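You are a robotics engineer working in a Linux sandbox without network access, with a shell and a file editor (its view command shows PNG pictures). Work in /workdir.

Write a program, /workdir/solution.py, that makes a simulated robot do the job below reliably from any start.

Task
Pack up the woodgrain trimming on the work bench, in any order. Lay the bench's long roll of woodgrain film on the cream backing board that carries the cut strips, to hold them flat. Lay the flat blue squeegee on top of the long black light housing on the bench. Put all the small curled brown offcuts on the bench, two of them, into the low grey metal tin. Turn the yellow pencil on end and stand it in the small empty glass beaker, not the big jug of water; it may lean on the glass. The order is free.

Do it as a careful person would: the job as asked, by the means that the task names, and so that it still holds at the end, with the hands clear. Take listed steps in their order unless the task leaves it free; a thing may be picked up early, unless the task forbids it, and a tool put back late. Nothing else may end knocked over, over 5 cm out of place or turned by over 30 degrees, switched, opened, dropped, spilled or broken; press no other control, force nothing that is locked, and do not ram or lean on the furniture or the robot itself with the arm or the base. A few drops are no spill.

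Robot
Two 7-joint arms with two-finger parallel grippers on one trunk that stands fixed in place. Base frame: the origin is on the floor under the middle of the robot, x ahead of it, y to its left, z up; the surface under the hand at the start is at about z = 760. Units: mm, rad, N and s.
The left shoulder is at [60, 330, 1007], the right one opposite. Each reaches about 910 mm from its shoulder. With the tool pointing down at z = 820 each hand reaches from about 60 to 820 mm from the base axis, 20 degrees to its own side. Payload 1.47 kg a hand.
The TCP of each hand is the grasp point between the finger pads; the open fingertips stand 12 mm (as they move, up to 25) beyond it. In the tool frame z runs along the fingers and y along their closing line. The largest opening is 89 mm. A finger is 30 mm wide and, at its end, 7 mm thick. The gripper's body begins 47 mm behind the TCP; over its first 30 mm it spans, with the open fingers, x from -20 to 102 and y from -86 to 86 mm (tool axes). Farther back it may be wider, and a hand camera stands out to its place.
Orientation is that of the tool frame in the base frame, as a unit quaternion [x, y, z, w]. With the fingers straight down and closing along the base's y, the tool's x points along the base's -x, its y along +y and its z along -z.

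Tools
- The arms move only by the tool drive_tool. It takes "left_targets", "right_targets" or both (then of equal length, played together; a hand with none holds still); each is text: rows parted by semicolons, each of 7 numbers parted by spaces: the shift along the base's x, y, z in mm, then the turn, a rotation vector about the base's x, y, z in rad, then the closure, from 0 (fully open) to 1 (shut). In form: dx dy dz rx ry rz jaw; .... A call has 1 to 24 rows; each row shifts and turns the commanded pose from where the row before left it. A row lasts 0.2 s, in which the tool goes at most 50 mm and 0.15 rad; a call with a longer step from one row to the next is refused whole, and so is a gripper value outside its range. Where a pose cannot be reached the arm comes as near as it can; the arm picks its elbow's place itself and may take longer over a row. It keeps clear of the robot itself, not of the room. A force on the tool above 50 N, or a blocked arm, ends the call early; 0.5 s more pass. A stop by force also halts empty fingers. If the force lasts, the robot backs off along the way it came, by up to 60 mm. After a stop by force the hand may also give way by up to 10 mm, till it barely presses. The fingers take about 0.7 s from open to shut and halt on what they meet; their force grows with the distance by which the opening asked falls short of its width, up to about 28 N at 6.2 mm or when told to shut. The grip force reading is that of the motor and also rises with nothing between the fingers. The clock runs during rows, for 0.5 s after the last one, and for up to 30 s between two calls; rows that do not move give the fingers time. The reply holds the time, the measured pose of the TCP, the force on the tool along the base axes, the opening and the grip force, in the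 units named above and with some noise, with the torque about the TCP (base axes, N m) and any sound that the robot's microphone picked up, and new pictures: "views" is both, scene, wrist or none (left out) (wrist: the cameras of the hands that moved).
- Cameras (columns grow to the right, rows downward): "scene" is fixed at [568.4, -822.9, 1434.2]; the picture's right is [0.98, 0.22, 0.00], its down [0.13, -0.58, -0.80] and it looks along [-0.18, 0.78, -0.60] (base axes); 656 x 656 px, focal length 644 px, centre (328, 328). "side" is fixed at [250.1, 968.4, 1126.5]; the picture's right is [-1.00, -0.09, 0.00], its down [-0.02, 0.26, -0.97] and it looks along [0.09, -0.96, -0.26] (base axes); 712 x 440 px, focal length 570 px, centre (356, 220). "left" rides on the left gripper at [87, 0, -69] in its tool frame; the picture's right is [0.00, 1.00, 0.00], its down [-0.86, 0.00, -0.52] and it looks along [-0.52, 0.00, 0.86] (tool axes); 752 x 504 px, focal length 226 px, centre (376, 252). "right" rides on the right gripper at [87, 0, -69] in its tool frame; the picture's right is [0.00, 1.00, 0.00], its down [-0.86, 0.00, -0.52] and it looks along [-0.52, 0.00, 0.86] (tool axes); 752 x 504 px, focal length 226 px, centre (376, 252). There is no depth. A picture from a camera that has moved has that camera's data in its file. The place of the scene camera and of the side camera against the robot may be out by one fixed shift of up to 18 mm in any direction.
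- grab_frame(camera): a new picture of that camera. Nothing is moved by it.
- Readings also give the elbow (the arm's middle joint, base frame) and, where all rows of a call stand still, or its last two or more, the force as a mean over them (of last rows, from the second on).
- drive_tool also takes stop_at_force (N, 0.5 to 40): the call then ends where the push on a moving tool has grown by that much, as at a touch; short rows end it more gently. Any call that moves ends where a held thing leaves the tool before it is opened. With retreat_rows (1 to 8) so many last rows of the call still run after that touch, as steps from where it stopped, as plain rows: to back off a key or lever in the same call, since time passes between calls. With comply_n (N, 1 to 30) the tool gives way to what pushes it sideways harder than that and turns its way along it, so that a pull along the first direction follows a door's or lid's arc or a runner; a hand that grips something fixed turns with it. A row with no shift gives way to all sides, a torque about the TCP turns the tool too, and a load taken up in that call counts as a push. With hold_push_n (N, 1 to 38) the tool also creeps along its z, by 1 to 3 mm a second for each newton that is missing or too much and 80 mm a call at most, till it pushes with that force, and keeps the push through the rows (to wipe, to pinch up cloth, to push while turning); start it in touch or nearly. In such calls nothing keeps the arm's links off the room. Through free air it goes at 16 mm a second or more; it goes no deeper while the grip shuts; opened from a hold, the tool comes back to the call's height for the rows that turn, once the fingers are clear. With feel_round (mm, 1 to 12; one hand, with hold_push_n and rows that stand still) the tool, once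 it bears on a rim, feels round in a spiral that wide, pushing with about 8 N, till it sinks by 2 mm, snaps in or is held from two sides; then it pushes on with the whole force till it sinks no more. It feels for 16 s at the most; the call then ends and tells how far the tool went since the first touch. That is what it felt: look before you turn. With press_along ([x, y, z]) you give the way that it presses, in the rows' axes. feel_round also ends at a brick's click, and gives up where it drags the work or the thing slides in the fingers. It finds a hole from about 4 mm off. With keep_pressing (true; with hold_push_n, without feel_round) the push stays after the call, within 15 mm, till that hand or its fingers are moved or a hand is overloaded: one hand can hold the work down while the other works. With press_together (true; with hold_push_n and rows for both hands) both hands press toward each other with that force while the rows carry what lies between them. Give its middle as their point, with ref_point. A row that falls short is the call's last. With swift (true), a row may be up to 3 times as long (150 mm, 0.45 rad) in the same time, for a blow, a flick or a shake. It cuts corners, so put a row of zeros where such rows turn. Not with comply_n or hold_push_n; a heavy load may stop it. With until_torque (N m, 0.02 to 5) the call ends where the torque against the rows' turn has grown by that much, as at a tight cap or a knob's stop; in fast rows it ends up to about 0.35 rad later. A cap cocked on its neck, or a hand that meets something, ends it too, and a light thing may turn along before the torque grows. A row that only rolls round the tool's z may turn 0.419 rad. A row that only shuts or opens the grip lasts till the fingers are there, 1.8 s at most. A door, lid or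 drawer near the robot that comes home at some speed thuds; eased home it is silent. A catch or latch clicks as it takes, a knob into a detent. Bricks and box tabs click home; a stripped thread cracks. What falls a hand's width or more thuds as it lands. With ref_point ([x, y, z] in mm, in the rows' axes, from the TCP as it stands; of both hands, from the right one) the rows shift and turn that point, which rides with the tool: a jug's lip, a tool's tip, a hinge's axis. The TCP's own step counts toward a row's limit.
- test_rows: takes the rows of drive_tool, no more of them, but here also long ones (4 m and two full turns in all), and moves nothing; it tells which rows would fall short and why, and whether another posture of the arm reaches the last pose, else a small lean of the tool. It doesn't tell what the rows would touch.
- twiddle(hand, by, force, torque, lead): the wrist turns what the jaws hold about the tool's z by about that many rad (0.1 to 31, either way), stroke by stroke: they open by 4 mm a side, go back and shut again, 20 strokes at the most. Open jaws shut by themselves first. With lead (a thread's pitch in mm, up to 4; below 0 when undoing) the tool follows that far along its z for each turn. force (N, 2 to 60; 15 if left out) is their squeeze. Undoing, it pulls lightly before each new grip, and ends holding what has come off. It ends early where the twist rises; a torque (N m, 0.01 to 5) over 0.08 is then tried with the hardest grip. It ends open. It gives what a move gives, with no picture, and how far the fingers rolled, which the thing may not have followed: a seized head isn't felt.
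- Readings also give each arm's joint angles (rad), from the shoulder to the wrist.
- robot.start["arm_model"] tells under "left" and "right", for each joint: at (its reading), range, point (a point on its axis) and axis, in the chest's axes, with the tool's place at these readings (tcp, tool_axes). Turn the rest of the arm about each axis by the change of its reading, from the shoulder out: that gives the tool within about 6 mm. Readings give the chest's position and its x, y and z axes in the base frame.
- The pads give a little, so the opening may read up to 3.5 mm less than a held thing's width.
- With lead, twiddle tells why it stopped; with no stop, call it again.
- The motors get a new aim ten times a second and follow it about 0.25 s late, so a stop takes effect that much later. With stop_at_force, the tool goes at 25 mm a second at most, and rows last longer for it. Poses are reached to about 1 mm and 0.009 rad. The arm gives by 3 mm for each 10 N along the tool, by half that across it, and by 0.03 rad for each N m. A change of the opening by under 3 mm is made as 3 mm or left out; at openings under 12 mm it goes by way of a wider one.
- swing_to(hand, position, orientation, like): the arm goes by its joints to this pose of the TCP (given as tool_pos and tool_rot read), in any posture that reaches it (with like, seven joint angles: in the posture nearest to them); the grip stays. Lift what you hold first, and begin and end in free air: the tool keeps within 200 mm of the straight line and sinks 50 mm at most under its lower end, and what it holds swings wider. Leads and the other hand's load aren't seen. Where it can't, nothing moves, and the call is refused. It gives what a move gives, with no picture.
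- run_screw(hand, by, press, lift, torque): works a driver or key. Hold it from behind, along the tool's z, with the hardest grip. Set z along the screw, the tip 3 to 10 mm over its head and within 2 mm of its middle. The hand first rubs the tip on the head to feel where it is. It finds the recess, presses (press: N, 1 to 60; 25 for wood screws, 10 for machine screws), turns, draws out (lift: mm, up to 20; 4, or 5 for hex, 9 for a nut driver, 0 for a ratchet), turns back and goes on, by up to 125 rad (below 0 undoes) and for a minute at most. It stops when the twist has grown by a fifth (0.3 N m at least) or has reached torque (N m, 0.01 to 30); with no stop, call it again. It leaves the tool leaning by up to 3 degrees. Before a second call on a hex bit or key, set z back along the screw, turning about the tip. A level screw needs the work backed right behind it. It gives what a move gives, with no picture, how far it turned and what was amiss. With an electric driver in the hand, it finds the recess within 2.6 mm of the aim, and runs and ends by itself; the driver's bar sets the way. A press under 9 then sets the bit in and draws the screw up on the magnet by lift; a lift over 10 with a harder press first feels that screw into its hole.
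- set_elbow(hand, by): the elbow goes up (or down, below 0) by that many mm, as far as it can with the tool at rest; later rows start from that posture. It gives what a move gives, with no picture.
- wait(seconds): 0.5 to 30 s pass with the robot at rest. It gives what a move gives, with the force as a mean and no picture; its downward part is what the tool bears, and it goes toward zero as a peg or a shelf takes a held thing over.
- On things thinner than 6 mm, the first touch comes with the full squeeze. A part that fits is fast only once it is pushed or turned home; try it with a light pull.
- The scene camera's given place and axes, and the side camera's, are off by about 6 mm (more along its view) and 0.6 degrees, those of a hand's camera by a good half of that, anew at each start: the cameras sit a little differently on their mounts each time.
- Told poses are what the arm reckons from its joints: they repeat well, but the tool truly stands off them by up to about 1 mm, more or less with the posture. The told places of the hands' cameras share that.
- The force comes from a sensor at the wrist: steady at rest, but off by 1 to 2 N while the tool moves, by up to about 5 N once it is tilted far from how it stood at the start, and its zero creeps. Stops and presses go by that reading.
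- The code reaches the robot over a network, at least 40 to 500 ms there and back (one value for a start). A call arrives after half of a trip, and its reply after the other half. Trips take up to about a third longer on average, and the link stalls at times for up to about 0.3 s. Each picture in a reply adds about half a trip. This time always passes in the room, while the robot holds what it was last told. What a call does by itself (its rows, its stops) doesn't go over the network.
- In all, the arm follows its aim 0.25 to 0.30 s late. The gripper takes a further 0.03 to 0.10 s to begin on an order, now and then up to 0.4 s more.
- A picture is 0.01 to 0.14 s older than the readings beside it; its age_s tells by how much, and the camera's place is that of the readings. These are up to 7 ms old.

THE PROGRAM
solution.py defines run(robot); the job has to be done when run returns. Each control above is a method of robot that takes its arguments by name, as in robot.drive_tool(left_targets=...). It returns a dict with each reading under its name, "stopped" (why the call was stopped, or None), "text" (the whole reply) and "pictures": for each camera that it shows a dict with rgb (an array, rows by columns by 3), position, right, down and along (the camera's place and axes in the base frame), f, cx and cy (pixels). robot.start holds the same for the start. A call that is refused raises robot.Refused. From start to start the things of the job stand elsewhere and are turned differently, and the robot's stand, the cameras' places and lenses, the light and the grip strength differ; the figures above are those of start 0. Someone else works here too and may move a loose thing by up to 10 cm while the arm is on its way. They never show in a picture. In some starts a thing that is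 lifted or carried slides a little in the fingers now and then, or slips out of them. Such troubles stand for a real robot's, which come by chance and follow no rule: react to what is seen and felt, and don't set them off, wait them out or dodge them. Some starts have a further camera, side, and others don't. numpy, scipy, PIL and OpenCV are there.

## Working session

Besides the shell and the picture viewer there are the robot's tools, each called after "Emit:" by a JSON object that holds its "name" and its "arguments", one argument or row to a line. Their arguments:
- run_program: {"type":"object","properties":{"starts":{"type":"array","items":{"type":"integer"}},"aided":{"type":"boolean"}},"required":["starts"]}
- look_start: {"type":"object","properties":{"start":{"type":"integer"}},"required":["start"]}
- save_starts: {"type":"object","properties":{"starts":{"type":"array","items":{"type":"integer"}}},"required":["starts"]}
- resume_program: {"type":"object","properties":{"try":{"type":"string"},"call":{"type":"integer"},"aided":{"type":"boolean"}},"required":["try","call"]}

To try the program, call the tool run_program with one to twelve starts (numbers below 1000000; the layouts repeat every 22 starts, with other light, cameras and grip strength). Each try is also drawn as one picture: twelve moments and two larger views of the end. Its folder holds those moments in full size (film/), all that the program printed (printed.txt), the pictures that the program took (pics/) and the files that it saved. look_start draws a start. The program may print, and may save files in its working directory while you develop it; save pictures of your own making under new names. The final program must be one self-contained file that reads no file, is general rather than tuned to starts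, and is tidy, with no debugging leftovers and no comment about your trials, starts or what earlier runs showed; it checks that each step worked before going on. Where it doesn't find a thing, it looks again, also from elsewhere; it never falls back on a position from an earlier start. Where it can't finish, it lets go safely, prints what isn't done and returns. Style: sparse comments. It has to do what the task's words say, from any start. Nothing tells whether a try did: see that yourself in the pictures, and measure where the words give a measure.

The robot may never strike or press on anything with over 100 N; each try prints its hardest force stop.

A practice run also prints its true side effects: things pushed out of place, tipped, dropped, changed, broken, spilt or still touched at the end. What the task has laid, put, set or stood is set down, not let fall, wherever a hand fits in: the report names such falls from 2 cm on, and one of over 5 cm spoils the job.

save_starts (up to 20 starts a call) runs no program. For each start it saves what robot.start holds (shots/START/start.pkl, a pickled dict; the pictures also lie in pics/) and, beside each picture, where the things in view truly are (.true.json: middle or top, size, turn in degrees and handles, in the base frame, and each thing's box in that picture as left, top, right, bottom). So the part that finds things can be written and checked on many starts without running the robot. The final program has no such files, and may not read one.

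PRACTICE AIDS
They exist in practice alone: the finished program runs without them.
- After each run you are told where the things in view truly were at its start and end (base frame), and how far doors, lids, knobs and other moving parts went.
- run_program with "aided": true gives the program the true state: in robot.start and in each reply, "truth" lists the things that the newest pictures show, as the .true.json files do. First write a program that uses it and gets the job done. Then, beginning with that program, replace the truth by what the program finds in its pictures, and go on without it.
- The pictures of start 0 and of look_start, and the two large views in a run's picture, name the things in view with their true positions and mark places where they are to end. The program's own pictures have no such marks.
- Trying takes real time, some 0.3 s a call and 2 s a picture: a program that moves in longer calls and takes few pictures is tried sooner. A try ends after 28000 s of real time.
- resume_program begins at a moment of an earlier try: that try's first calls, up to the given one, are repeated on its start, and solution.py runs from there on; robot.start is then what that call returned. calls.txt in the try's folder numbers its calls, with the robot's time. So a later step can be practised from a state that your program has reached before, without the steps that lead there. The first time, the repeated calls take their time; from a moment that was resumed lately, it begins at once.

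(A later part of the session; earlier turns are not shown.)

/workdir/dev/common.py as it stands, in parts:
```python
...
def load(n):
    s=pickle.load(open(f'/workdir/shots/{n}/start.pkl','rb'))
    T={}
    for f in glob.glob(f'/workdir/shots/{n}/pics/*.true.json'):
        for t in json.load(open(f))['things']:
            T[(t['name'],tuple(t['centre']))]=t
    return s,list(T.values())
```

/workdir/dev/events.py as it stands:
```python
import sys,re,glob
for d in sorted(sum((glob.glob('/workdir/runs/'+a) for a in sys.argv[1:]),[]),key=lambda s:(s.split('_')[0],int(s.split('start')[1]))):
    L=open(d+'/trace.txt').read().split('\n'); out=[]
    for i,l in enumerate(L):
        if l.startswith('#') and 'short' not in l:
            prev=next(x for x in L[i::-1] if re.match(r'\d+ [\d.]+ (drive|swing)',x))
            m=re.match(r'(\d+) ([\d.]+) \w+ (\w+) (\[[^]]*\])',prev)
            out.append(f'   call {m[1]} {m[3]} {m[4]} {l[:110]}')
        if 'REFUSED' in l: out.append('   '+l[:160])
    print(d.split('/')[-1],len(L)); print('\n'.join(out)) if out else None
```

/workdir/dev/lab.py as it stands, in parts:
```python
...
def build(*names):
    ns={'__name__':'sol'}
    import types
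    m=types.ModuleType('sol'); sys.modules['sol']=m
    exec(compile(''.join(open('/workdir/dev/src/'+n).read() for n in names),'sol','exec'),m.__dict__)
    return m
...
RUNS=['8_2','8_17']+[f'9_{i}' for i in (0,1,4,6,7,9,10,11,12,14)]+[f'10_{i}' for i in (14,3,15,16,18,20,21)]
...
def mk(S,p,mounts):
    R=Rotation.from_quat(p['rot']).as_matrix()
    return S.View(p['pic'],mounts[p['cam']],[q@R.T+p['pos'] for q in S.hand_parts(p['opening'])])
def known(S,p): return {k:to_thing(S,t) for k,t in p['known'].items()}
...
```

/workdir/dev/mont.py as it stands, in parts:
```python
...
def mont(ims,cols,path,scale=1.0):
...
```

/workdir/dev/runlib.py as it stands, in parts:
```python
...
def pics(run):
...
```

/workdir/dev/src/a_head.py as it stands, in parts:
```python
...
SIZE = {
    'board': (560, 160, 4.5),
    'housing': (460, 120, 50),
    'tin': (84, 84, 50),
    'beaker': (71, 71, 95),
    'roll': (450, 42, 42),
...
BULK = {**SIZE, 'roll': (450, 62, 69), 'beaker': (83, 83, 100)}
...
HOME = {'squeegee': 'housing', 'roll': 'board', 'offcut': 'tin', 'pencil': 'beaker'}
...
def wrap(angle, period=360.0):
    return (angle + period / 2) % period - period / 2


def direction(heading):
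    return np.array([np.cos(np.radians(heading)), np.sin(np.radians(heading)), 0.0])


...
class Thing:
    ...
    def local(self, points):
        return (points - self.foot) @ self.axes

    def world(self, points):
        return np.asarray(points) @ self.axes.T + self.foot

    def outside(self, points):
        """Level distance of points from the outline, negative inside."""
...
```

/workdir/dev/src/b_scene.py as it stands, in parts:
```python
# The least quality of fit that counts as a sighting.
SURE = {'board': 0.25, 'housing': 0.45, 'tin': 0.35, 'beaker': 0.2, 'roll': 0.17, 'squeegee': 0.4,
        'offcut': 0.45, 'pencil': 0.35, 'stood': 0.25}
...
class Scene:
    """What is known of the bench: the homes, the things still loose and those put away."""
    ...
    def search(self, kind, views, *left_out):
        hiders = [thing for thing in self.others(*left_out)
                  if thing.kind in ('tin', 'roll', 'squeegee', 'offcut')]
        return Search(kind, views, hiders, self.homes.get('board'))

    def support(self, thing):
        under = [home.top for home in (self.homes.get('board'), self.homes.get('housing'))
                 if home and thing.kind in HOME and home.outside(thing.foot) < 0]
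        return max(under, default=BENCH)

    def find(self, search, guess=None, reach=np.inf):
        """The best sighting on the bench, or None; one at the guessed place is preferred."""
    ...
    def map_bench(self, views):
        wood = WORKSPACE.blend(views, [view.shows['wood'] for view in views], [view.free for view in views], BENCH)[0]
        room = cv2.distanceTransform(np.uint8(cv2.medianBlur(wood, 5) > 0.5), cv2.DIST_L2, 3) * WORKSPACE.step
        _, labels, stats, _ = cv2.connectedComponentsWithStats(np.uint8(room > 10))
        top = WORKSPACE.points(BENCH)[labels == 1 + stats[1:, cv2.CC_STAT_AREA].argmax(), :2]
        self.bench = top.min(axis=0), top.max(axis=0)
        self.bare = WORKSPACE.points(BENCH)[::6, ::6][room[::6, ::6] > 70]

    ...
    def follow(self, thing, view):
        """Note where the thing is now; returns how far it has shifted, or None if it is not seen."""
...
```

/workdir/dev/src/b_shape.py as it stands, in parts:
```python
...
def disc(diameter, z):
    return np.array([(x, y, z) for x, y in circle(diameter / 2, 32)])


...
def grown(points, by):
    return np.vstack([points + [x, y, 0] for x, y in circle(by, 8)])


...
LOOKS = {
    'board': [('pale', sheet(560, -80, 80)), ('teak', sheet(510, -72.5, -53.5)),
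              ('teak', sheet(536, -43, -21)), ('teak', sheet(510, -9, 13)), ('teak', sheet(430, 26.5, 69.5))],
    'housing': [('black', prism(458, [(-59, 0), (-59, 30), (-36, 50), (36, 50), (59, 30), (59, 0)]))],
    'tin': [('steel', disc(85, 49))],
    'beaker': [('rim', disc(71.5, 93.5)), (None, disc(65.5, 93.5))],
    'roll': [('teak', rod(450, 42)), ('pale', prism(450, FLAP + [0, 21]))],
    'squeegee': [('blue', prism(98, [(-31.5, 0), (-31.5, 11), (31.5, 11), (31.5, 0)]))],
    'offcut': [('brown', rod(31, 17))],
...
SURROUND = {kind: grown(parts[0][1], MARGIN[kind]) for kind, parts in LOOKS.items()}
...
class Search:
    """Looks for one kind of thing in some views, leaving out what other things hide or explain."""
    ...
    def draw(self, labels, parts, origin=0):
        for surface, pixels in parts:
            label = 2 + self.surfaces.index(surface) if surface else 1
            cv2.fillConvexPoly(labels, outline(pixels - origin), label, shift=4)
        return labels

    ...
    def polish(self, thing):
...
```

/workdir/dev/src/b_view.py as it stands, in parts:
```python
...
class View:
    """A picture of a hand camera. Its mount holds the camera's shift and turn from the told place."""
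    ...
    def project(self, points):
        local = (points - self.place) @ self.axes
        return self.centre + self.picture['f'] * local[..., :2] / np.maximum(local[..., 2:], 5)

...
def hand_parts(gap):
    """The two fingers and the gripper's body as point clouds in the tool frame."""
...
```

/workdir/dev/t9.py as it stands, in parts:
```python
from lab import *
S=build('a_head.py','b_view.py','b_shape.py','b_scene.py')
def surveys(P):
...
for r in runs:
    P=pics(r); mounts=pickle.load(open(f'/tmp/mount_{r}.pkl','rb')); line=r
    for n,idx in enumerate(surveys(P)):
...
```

```bash
cd /workdir/dev && sed -i "s/'roll': 0.17,/'roll': 0.12,/" src/b_scene.py && cat > t10.py <<'E'
from lab import *
S=build('a_head.py','b_view.py','b_shape.py','b_scene.py')
rng=np.random.default_rng(0)
runs=RUNS[int(sys.argv[1])::2]; out=[]
only=sys.argv[2].split(',') if len(sys.argv)>2 else None
def box(t,raw):
    L,W,H=S.BULK[t.kind]
    if t.kind=='pencil': return None
    return t.world([(a*L/2,b*(W/2+5),c*H) for a in(-1,1) for b in(-1,1) for c in(0,1)])
for r in runs:
    P=pics(r); mounts=pickle.load(open(f'/tmp/mount_{r}.pkl','rb'))
    if r=='10_15': P=P[:23]
    V=[mk(S,P[i],mounts) for i in range(8)]
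    base=S.Scene(); base.map_bench(V); K0=known(S,P[7])
    board=base.search('board',V).polish([t for t in K0.values() if t.kind=='board'][0]); del V
    for i,p in enumerate(P):
        if i<8 or abs(p['pos'][2]-1040)<3: continue
        K=known(S,p); pos=np.array(p['pos']); R=Rotation.from_quat(p['rot']).as_matrix()
        L={k:t for k,t in K.items() if t.kind in S.HOME}
        k=min(L,key=lambda k:np.linalg.norm((np.array(p['known'][k]['centre'])-pos)*[1,1,.3])-(50 if L[k].kind=='pencil' else 0)); t=L[k]
        homes={h.kind:h for h in K.values() if h.kind in S.HOME.values()}; homes['board']=board
        held=abs(p['opening']-S.SIZE[t.kind][1])<4.5; home=homes[S.HOME[t.kind]]
        sc=S.Scene(); sc.bench=base.bench; sc.homes=dict(homes); sc.loose=[u for u in L.values() if not(held and u is t) and not (u.kind=='pencil' and u.z>762)]
        parts=[q@R.T+pos for q in S.hand_parts(p['opening'])]
        if held:
            target=home; stage='home'+('B' if t.z<(815 if t.kind=='squeegee' else 785) and (home.outside(t.foot)<0 or t.kind=='pencil' and t.z<775) else 'A')
            b=box(t,p['known'][k])
            if b is not None: parts.append(b)
        elif home.outside(t.foot)<5:
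            if t.kind in('offcut','pencil'): continue
            target=t; stage='after'
        else:
            target=t; stage='pick'+('0' if pos[2]>1000 else '1' if pos[2]-760>S.SIZE[t.kind][2]+50 else '2')
        if only and target.kind not in only: continue
        v=S.View(p['pic'],mounts[p['cam']],parts)
        true=S.replace(target)
        for moved in (0,1):
            a=rng.uniform(0,360); d=S.direction(a)*(80 if moved else 2)
            if moved and stage in('homeB','after','pick2'): continue
            vars(target).update(vars(true)); target.x+=d[0]; target.y+=d[1]; target.yaw+=moved*rng.uniform(-10,10); target.z=sc.support(true)
            t0=time.time(); s=sc.follow(target,v); e=true.local(target.foot)
            out.append((target.kind,stage,moved,r,i,s is not None,e[0],e[1],S.wrap(target.yaw-true.yaw,180)*(target.kind not in S.ROUND),target.quality,time.time()-t0))
        vars(target).update(vars(true))
pickle.dump(out,open(f'/tmp/f{sys.argv[1]}.pkl','wb'))
E
cat > t10s.py <<'E'
import pickle,numpy as np,itertools
o=sorted(pickle.load(open('/tmp/f0.pkl','rb'))+pickle.load(open('/tmp/f1.pkl','rb')))
for k,g in itertools.groupby(o,key=lambda e:e[:3]):
    g=list(g); ok=[e for e in g if e[5]]; A=np.array([e[6:] for e in ok]).reshape(-1,5)
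    bad=[e for e in ok if abs(e[7])>7 or abs(e[6])>(20 if k[0] in('roll','housing','board','pencil') else 7) or abs(e[8])>8]
    print(*k,f'n{len(g)}', '' if not ok else f'al {np.median(A[:,0]):.1f}±{np.percentile(abs(A[:,0]-np.median(A[:,0])),90):.1f} ac {np.median(A[:,1]):.1f}±{np.percentile(abs(A[:,1]-np.median(A[:,1])),90):.1f} yaw {np.percentile(abs(A[:,2]),90):.1f} q {A[:,3].min():.2f}/{np.median(A[:,3]):.2f} t{A[:,4].mean():.1f}',
      'NONE:',[f'{e[3]}#{e[4]}' for e in g if not e[5]][:4],sum(not e[5] for e in g),'BAD:',[f'{e[3]}#{e[4]}({e[6]:.0f},{e[7]:.0f},{e[8]:.0f},q{e[9]:.2f})' for e in bad][:3],len(bad))
E
(python t10.py 0 > /tmp/a.txt 2>&1 & python t10.py 1 > /tmp/b.txt 2>&1; wait); cat /tmp/a.txt /tmp/b.txt; python t10s.py
```

```text
beaker homeA 0 n18 al 1.7±1.8 ac -0.3±1.3 yaw 0.0 q 0.30/0.40 t0.0 NONE: [] 0 BAD: [] 0
beaker homeA 1 n18 al 1.6±1.5 ac -0.4±1.3 yaw 0.0 q 0.29/0.40 t0.0 NONE: [] 0 BAD: [] 0
beaker homeB 0 n18 al 1.8±2.0 ac -0.6±3.0 yaw 0.0 q 0.23/0.46 t0.0 NONE: [] 0 BAD: [] 0
board homeA 0 n19 al -17.9±139.4 ac 110.4±19.8 yaw 1.6 q 0.25/0.36 t1.0 NONE: ['10_15#17', '10_16#26', '10_18#17', '10_3#26'] 7 BAD: ['10_14#26(122,107,1,q0.53)', '10_20#17(115,107,2,q0.51)', '10_21#17(-128,105,1,q0.25)'] 12
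board homeA 1 n19 al 58.3±188.7 ac 16.9±183.4 yaw 88.1 q 0.26/0.34 t1.1 NONE: ['10_15#17', '10_16#26', '10_18#17', '10_21#17'] 9 BAD: ['10_14#26(161,105,-1,q0.34)', '10_20#17(169,60,-22,q0.34)', '8_17#17(62,-180,-89,q0.29)'] 10
board homeB 0 n19 al -136.2±80.3 ac 93.4±225.6 yaw 64.8 q 0.27/0.32 t1.1 NONE: ['10_18#18', '10_3#27', '9_0#18', '9_12#18'] 4 BAD: ['10_14#27(-144,104,0,q0.41)', '10_15#18(-136,94,0,q0.28)', '10_16#27(-56,-55,1,q0.27)'] 15
housing homeA 0 n19 al -1.2±4.9 ac 1.5±4.3 yaw 1.0 q 0.49/0.63 t0.3 NONE: [] 0 BAD: ['10_20#11(65,0,-2,q0.59)'] 1
housing homeA 1 n19 al -1.9±68.9 ac 3.8±21.8 yaw 6.6 q 0.50/0.63 t0.3 NONE: ['10_16#11', '10_21#11'] 2 BAD: ['10_20#11(73,5,2,q0.59)', '9_0#11(63,7,-0,q0.50)', '9_1#14(-8,47,13,q0.56)'] 8
housing homeB 0 n19 al -0.8±8.5 ac 1.7±4.8 yaw 1.0 q 0.50/0.59 t0.3 NONE: ['10_16#12', '10_20#12', '9_11#12'] 3 BAD: [] 0
offcut pick0 0 n38 al 0.0±1.5 ac 0.3±1.3 yaw 3.6 q 0.46/0.77 t0.0 NONE: [] 0 BAD: [] 0
offcut pick0 1 n38 al -0.0±1.5 ac 0.2±1.2 yaw 3.4 q 0.46/0.78 t0.0 NONE: [] 0 BAD: [] 0
offcut pick1 0 n40 al 0.0±1.8 ac 0.1±1.2 yaw 0.0 q 0.65/0.78 t0.0 NONE: [] 0 BAD: [] 0
offcut pick1 1 n40 al -0.1±1.9 ac 0.4±1.3 yaw 1.7 q 0.64/0.78 t0.0 NONE: [] 0 BAD: [] 0
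offcut pick2 0 n40 al -0.0±4.9 ac 0.1±1.3 yaw 0.0 q 0.59/0.73 t0.0 NONE: [] 0 BAD: [] 0
pencil pick0 0 n26 al 6.0±2.6 ac -0.5±1.5 yaw 0.7 q 0.78/0.83 t0.1 NONE: [] 0 BAD: [] 0
pencil pick0 1 n26 al 6.2±4.0 ac -0.3±1.2 yaw 0.6 q 0.66/0.83 t0.1 NONE: [] 0 BAD: ['9_12#32(31,0,-0,q0.66)', '9_14#50(24,0,0,q0.70)'] 2
pencil pick1 0 n25 al 4.9±3.4 ac 0.2±1.3 yaw 0.7 q 0.70/0.87 t0.1 NONE: [] 0 BAD: [] 0
pencil pick1 1 n25 al 5.3±4.0 ac 0.2±1.2 yaw 0.6 q 0.70/0.88 t0.1 NONE: [] 0 BAD: ['9_4#33(31,-0,0,q0.70)'] 1
pencil pick2 0 n21 al 5.2±2.1 ac 0.3±1.4 yaw 0.7 q 0.71/0.88 t0.2 NONE: [] 0 BAD: [] 0
roll after 0 n22 al -2.0±9.0 ac 5.7±6.0 yaw 1.0 q 0.28/0.38 t1.6 NONE: [] 0 BAD: ['10_14#28(-10,10,0,q0.40)', '10_16#23(-2,11,-1,q0.51)', '10_16#24(-0,14,1,q0.54)'] 9
roll pick0 0 n19 al -2.0±5.2 ac -0.6±2.2 yaw 0.6 q 0.27/0.57 t1.5 NONE: [] 0 BAD: [] 0
roll pick0 1 n19 al -42.2±109.7 ac -1.4±3.7 yaw 1.2 q 0.27/0.57 t1.5 NONE: [] 0 BAD: ['10_14#23(-42,0,0,q0.52)', '10_15#14(80,-0,0,q0.56)', '10_18#14(64,-5,-1,q0.47)'] 17
roll pick1 0 n20 al -2.1±8.1 ac -0.4±2.1 yaw 0.7 q 0.37/0.57 t1.6 NONE: [] 0 BAD: ['10_15#15(-127,-3,1,q0.70)'] 1
roll pick1 1 n20 al -11.7±113.4 ac -0.3±4.0 yaw 2.0 q 0.37/0.55 t1.6 NONE: [] 0 BAD: ['10_14#24(-68,-1,0,q0.51)', '10_15#15(84,-0,0,q0.54)', '10_16#15(61,-0,-0,q0.67)'] 20
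roll pick2 0 n20 al -1.8±123.9 ac 0.0±3.0 yaw 1.0 q 0.53/0.65 t1.8 NONE: [] 0 BAD: ['10_15#16(-126,3,-1,q0.77)', '10_16#16(-126,-0,0,q0.93)', '10_18#16(-127,-3,0,q0.76)'] 4
squeegee after 0 n19 al 0.1±2.8 ac 4.3±1.2 yaw 1.1 q 0.87/0.94 t0.2 NONE: [] 0 BAD: [] 0
squeegee pick0 0 n21 al 0.2±2.3 ac 2.8±1.2 yaw 1.1 q 0.91/0.93 t0.2 NONE: [] 0 BAD: [] 0
squeegee pick0 1 n21 al -0.0±1.3 ac 2.9±1.0 yaw 1.3 q 0.89/0.93 t0.2 NONE: [] 0 BAD: [] 0
squeegee pick1 0 n21 al -0.0±1.9 ac 4.0±1.5 yaw 1.1 q 0.90/0.93 t0.2 NONE: [] 0 BAD: [] 0
squeegee pick1 1 n21 al -0.2±1.6 ac 3.8±1.6 yaw 1.4 q 0.90/0.93 t0.2 NONE: [] 0 BAD: [] 0
squeegee pick2 0 n21 al -0.1±2.1 ac 4.1±1.6 yaw 1.1 q 0.88/0.91 t0.2 NONE: [] 0 BAD: [] 0
tin homeA 0 n36 al 0.3±1.3 ac 0.0±1.4 yaw 0.0 q 0.42/0.92 t0.0 NONE: ['10_14#41', '8_17#23', '9_10#38', '9_6#29'] 4 BAD: ['9_12#29(13,0,0,q0.42)'] 1
tin homeA 1 n36 al 0.3±3.1 ac -0.1±1.8 yaw 0.0 q 0.42/0.90 t0.0 NONE: ['10_14#41', '8_17#23'] 2 BAD: ['9_10#38(242,-44,0,q0.45)', '9_12#29(13,-0,0,q0.42)', '9_6#29(-15,47,0,q0.57)'] 3
tin homeB 0 n36 al 0.2±105.2 ac 0.4±136.4 yaw 0.0 q 0.35/0.60 t0.0 NONE: ['10_20#24', '10_20#30', '10_21#24', '10_21#30'] 12 BAD: ['10_14#36(104,62,0,q0.65)', '10_16#33(-116,85,-0,q0.74)', '10_16#39(64,146,-0,q0.48)'] 17
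```

```bash
cd /workdir/dev && cat > t8.py <<'E'
from lab import *
S=build('a_head.py','b_view.py','b_shape.py','b_scene.py')
ims=[]
for a in sys.argv[2:]:
    r,i=a.split('#'); P=pics(r); p=P[int(i)]; mounts=pickle.load(open(f'/tmp/mount_{r}.pkl','rb'))
    v=mk(S,p,mounts); K=[t for t in known(S,p).values() if t.kind==sys.argv[1]]
    ims+=[draw(S,v,K),np.uint8(255*v.shows[S.LOOKS[sys.argv[1]][0][0]]*(0.4+0.6*v.free))]
mont(ims,4,'m0.jpg',0.5)
E
python t8.py tin 10_14#41 8_17#23 9_10#38 9_6#29 9_12#29 9_12#31; python events.py '0*' | grep -i -E "moved|roll" | head -20
```

```text
Traceback (most recent call last):
  File "/workdir/dev/events.py", line 3, in <module>
    L=open(d+'/trace.txt').read().split('\n'); out=[]
      ~~~~^^^^^^^^^^^^^^^^
FileNotFoundError: [Errno 2] No such file or directory: '/workdir/runs/003_start0/trace.txt'
```

View /workdir/dev/m0.jpg

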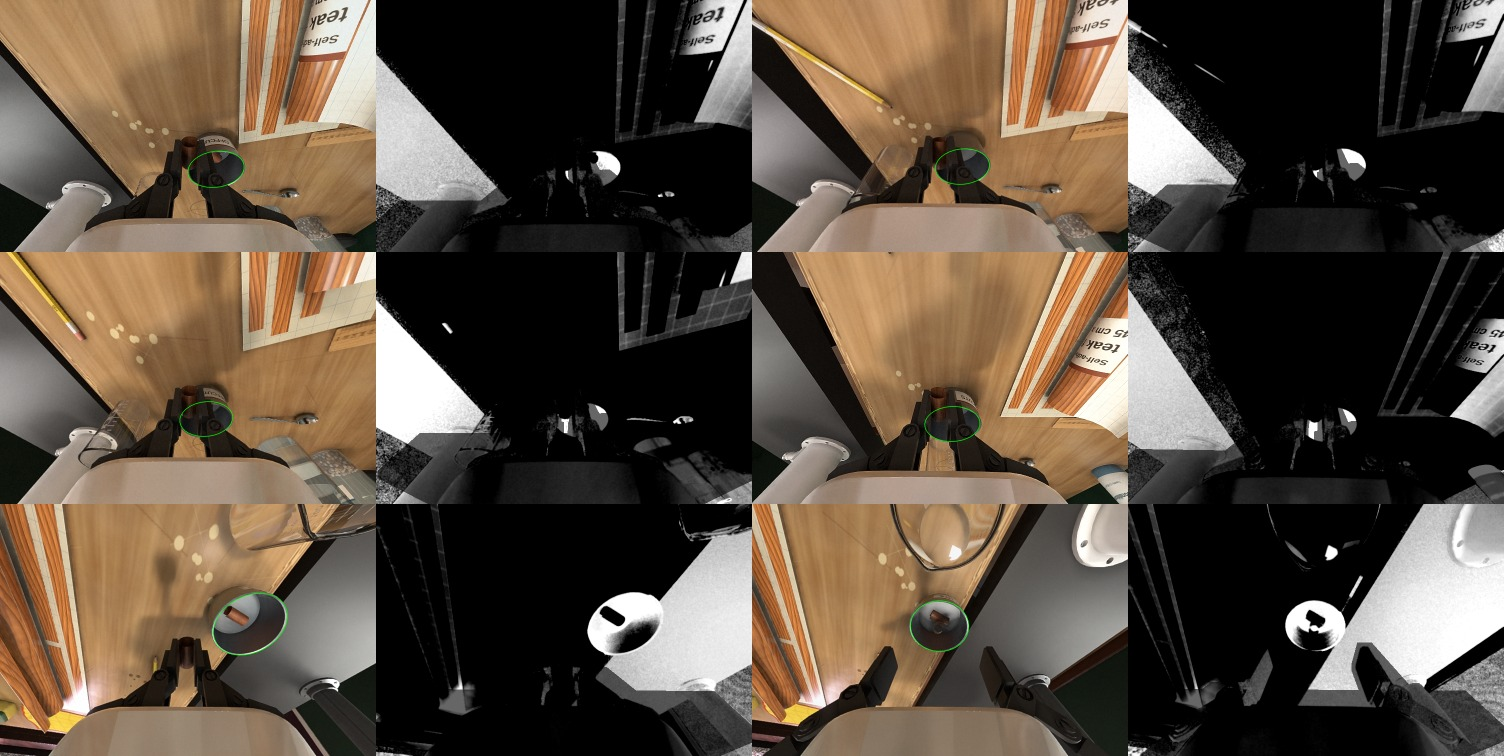

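```bash
cd /workdir/dev && for d in ../runs/00[89]_* ../runs/010_*; do grep -H "^#" $d/trace.txt | grep -v short | sed 's/.*runs.//; s/.trace.txt//'; done; echo; for d in ../runs/009_start1 ../runs/009_start4 ../runs/010_start3; do grep -E "drive_tool.* o(3[89]|4[0-3])\.[0-9] F" $d/trace.txt | head -4 | sed -E 's/ q\[[^]]*\]//' | cut -c1-210; grep -B3 -m1 -E "drive_tool.* o(3[89]|4[0-3])\.[0-9] F" $d/trace.txt | head -3| sed -E 's/ q\[[^]]*\]//' | cut -c1-170; echo; done
```

```text
009_start0:# the offcut has been moved
009_start1:# the squeegee has been moved
009_start10:# the offcut slipped out of the fingers
009_start11:# the offcut has been moved
009_start14:# the offcut slipped out of the fingers
009_start14:# the pencil slipped out of the fingers
009_start4:# the pencil has been moved
010_start14:# the squeegee slipped out of the fingers
010_start14:# the offcut has been moved
010_start15:# the offcut slipped out of the fingers
010_start15:# the fingers closed to 0 mm on the pencil
010_start15:# the fingers closed to 0 mm on the pencil
010_start15:# the fingers closed to 0 mm on the pencil
010_start15:# the fingers closed to 0 mm on the pencil
010_start15:# the fingers closed to 0 mm on the pencil
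010_start15:# the fingers closed to 0 mm on the pencil
010_start15:# the fingers closed to 0 mm on the pencil
010_start15:# the fingers closed to 0 mm on the pencil
010_start15:# the fingers closed to 0 mm on the pencil
010_start15:# the fingers closed to 0 mm on the pencil
010_start15:# the fingers closed to 0 mm on the pencil
010_start15:# the fingers closed to 0 mm on the pencil
010_start15:# the fingers closed to 0 mm on the pencil
010_start15:# the fingers closed to 0 mm on the pencil
010_start15:# the fingers closed to 0 mm on the pencil
010_start15:# the fingers closed to 0 mm on the pencil
010_start15:# the fingers closed to 0 mm on the pencil
010_start15:# the fingers closed to 0 mm on the pencil
010_start15:# the fingers closed to 0 mm on the pencil
010_start15:# the fingers closed to 0 mm on the pencil
010_start15:# the fingers closed to 0 mm on the pencil
010_start15:# the fingers closed to 0 mm on the pencil
010_start16:# the roll slipped out of the fingers
010_start20:# the pencil has been moved
010_start3:# the roll slipped out of the fingers

60 109.3 drive_tool right [408.3, 120.8, 792.2] h90 t-0 o43.8 F[-1.6, 0.2, 2.0] T[-0.18, 0.05, -0.04] | roll [410.0, 120.0, 795.0] y-90.0 t10 rel[-1, 2, -3]
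61 111.5 drive_tool right [409.1, 121.1, 835.9] h90 t-0 o43.8 F[0.2, -0.2, -3.9] T[0.04, 0.01, -0.01] | roll [411.0, 120.0, 839.0] y-90.0 t10 rel[-1, 2, -3]
63 114.0 drive_tool right [549.7, 69.9, 835.9] h90 t-0 o43.8 F[0.1, 0.3, -3.5] T[-0.02, 0.03, 0.0] | roll [552.0, 69.0, 839.0] y-90.0 t10 rel[-1, 2, -3]
65 115.8 drive_tool right [549.9, 69.5, 836.6] h90 t0 o43.8 F[-0.2, -0.2, -3.6] T[0.04, -0.03, 0.0]
57 100.7 grab_frame right pic19
58 103.4 drive_tool right [408.5, 120.7, 837.4] h90 t0 o64.0 F[0.1, -0.3, -0.3] T[0.04, -0.01, 0.02]
59 107.7 drive_tool right [408.8, 120.8, 791.9] h90 t-0 o64.0 F[1.0, -0.1, 1.1] T[0.04, 0.01, 0.0]

48 75.8 drive_tool left [459.4, 120.7, 792.0] h-90 t0 o43.7 F[-0.9, -0.7, 0.5] T[0.19, -0.03, 0.05] | roll [461.0, 121.0, 795.0] y-90.0 t10 rel[0, -2, -3]
49 77.7 drive_tool left [459.1, 120.8, 836.7] h-90 t0 o43.7 F[-0.2, 0.3, -3.9] T[-0.05, -0.04, -0.01] | roll [461.0, 120.0, 840.0] y-90.0 t11 rel[1, -2, -3]
51 80.6 drive_tool left [600.6, 68.7, 837.6] h-90 t0 o43.7 F[-0.3, 0.4, -3.9] T[-0.06, -0.05, -0.01] | roll [602.0, 68.0, 841.0] y-90.0 t11 rel[1, -1, -3]
53 82.6 drive_tool left [599.3, 71.2, 836.0] h-90 t-0 o43.7 F[-0.1, 0.3, -3.8] T[-0.03, -0.03, 0.0] | roll [601.0, 71.0, 839.0] y-90.0 t10 rel[0, -2, -3]
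45 69.4 grab_frame left pic16
46 70.5 drive_tool left [459.1, 120.2, 838.1] h-90 t-0 o84.0 F[-0.2, 0.4, 0.1] T[-0.06, -0.04, -0.01]
47 74.4 drive_tool left [459.2, 120.1, 791.2] h-90 t0 o84.0 F[-0.4, 0.3, -0.2] T[-0.05, -0.08, 0.0]

50 91.9 drive_tool left [406.4, 286.0, 792.4] h-90 t0 o43.7 F[1.7, 0.4, 2.6] T[0.05, -0.07, 0.05] | roll [404.0, 286.0, 795.0] y90.0 t10 rel[0, 2, -3]
79 144.5 drive_tool left [411.2, 287.2, 790.7] h-90 t-0 o43.3 F[-0.6, -0.3, 0.3] T[0.11, 0.0, 0.07] | roll [411.0, 287.0, 795.0] y90.0 t18 rel[0, 0, -4]
80 146.6 drive_tool left [411.9, 286.8, 836.3] h-90 t-0 o43.3 F[0.0, 0.1, -3.7] T[0.0, 0.0, -0.01] | roll [412.0, 286.0, 841.0] y90.0 t18 rel[1, 0, -5]
82 150.1 drive_tool left [550.3, 70.8, 835.2] h-90 t-0 o43.3 F[-0.2, 0.2, -3.8] T[-0.02, -0.03, -0.01] | roll [550.0, 70.0, 840.0] y90.0 t18 rel[1, 0, -5]
47 84.5 grab_frame left pic16
48 86.1 drive_tool left [405.1, 285.6, 837.5] h-90 t-0 o83.9 F[0.1, -0.2, -0.2] T[0.03, 0.0, 0.01]
49 90.3 drive_tool left [405.3, 286.1, 791.0] h-90 t0 o83.9 F[0.1, 0.1, 0.2] T[0.0, 0.0, 0.01]
```

```bash
cd /workdir/dev && cat common.py | head -30; python - <<'E'
import json,glob,numpy as np
seen={}
for s in range(22):
    T={}
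    for f in glob.glob(f'/workdir/shots/{s}/pics/*.true.json')+glob.glob(f'/workdir/shots/{s}/*.true.json'):
        j=json.load(open(f)); 
        for t in (j if isinstance(j,list) else j.get('things',j.get('truth',[]))): T[t['name']]=t
    if s==0:
        for n,t in T.items(): print(n,t['centre'],t.get('size'),t.get('foot_top_z'))
    j=[t for n,t in T.items() if 'jug' in n][0]; b=T['waxed backing board']
    print(s,np.subtract(j['centre'],b['centre'])[:2],'tin',np.round(np.subtract(T['scrap tin']['centre'],j['centre'])[:2]),'beaker',np.round(np.subtract(T['lab beaker']['centre'],j['centre'])[:2]),end=' ; ')
E
```

```text
import pickle, json, glob, numpy as np, cv2, os
def load(n):
    s=pickle.load(open(f'/workdir/shots/{n}/start.pkl','rb'))
    T={}
    for f in glob.glob(f'/workdir/shots/{n}/pics/*.true.json'):
        for t in json.load(open(f))['things']:
            T[(t['name'],tuple(t['centre']))]=t
    return s,list(T.values())
roll of teak film [403.0, 154.0, 794.0] [450.0, 52.0, 69.0] [760.0, 829.0]
waxed backing board [550.0, 70.0, 762.0] [560.0, 160.0, 4.0] [760.0, 764.0]
felt-edged squeegee [280.0, 374.0, 768.0] [100.0, 70.0, 16.0] [760.0, 776.0]
bare light housing [724.0, 70.0, 785.0] [460.0, 120.0, 50.0] [760.0, 810.0]
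curled offcut [246.0, -62.0, 768.0] [17.0, 32.0, 17.0] [760.0, 777.0]
scrap tin [509.0, -279.0, 785.0] [86.0, 84.0, 50.0] [760.0, 810.0]
pencil [290.0, 0.0, 764.0] [172.0, 8.0, 8.0] [760.0, 768.0]
lab beaker [252.0, -331.0, 807.0] [75.0, 71.0, 95.0] [760.0, 855.0]
narrow woodgrain strip [487.0, 70.0, 764.0] [510.0, 19.0, 1.0] [764.0, 765.0]
short woodgrain strip [518.0, -67.0, 764.0] [262.0, 22.0, 1.0] [764.0, 765.0]
long woodgrain strip [552.0, 70.0, 764.0] [510.0, 22.0, 1.0] [764.0, 765.0]
wide woodgrain strip [598.0, 70.0, 764.0] [430.0, 43.0, 1.0] [764.0, 765.0]Traceback (most recent call last):
  File "<stdin>", line 10, in <module>
IndexError: list index out of range
```

```bash
cd /workdir/dev && cat > t11.py <<'E'
from lab import *
S=build('a_head.py','b_view.py','b_shape.py','b_scene.py')
def setjug(d,h):
    S.SIZE['jug']=S.BULK['jug']=(d,d,h); S.ROUND=('tin','beaker','stood','jug')
    S.LOOKS['jug']=[('pale',np.vstack([S.disc(d,0),S.disc(d,h)]))]; S.SURROUND['jug']=S.grown(S.LOOKS['jug'][0][1],10); S.SURE['jug']=0.1
ims=[]
for r in sys.argv[1:]:
    P=pics(r); mounts=pickle.load(open(f'/tmp/mount_{r}.pkl','rb'))
    V=[mk(S,P[i],mounts) for i in range(8)]
    sc=S.Scene(); sc.map_bench(V); K={t.kind:t for t in known(S,P[7]).values()}
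    setjug(90,145)
    f=sc.find(S.Search('jug',V,[K['board'],K['roll'],K['tin']],None))
    print(r,np.round(f.foot-K['board'].foot)[:2],round(f.quality,2),'tin',np.round(K['tin'].foot-f.foot)[:2],'beaker',np.round(K['beaker'].foot-f.foot)[:2])
    if len(ims)<12:
      for v in (V[0],V[1],V[2],V[3],V[4],V[5]):
        c=v.project(f.foot+[0,0,70]).astype(int)
        if -30<c[0]<780 and -30<c[1]<420:
            im=np.pad(draw(S,v,[f]),((130,130),(130,130),(0,0))); ims.append(im[c[1]+30:c[1]+230,c[0]+30:c[0]+230])
mont(ims[:12],6,'m0.jpg',1.2)
E
python t11.py 9_0 9_1 9_4 9_6 9_7 9_11 9_12 10_3 10_15 10_18
```

```text
9_0 [  -8. -571.] 0.61 tin [-33. 222.] beaker [-290.  170.]
9_1 [  -5. -581.] 0.67 tin [-272.  241.] beaker [-137.  230.]
9_4 [ 264. -485.] 0.42 tin [-574.  304.] beaker [-561.  143.]
9_6 [ -15. -562.] 0.54 tin [-167.  315.] beaker [-185.  177.]
9_7 [ -11. -560.] 0.57 tin [-284.  342.] beaker [-103.  191.]
9_11 [  -7. -574.] 0.64 tin [-110.  210.] beaker [-297.  296.]
9_12 [  -6. -571.] 0.63 tin [-306.  394.] beaker [-270.  287.]
10_3 [  -4. -581.] 0.68 tin [-143.  160.] beaker [-285.  236.]
10_15 [ 321. -538.] 0.62 tin [-552.  147.] beaker [-587.  449.]
10_18 [  -8. -570.] 0.62 tin [-268.  333.] beaker [-124.  178.]
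```

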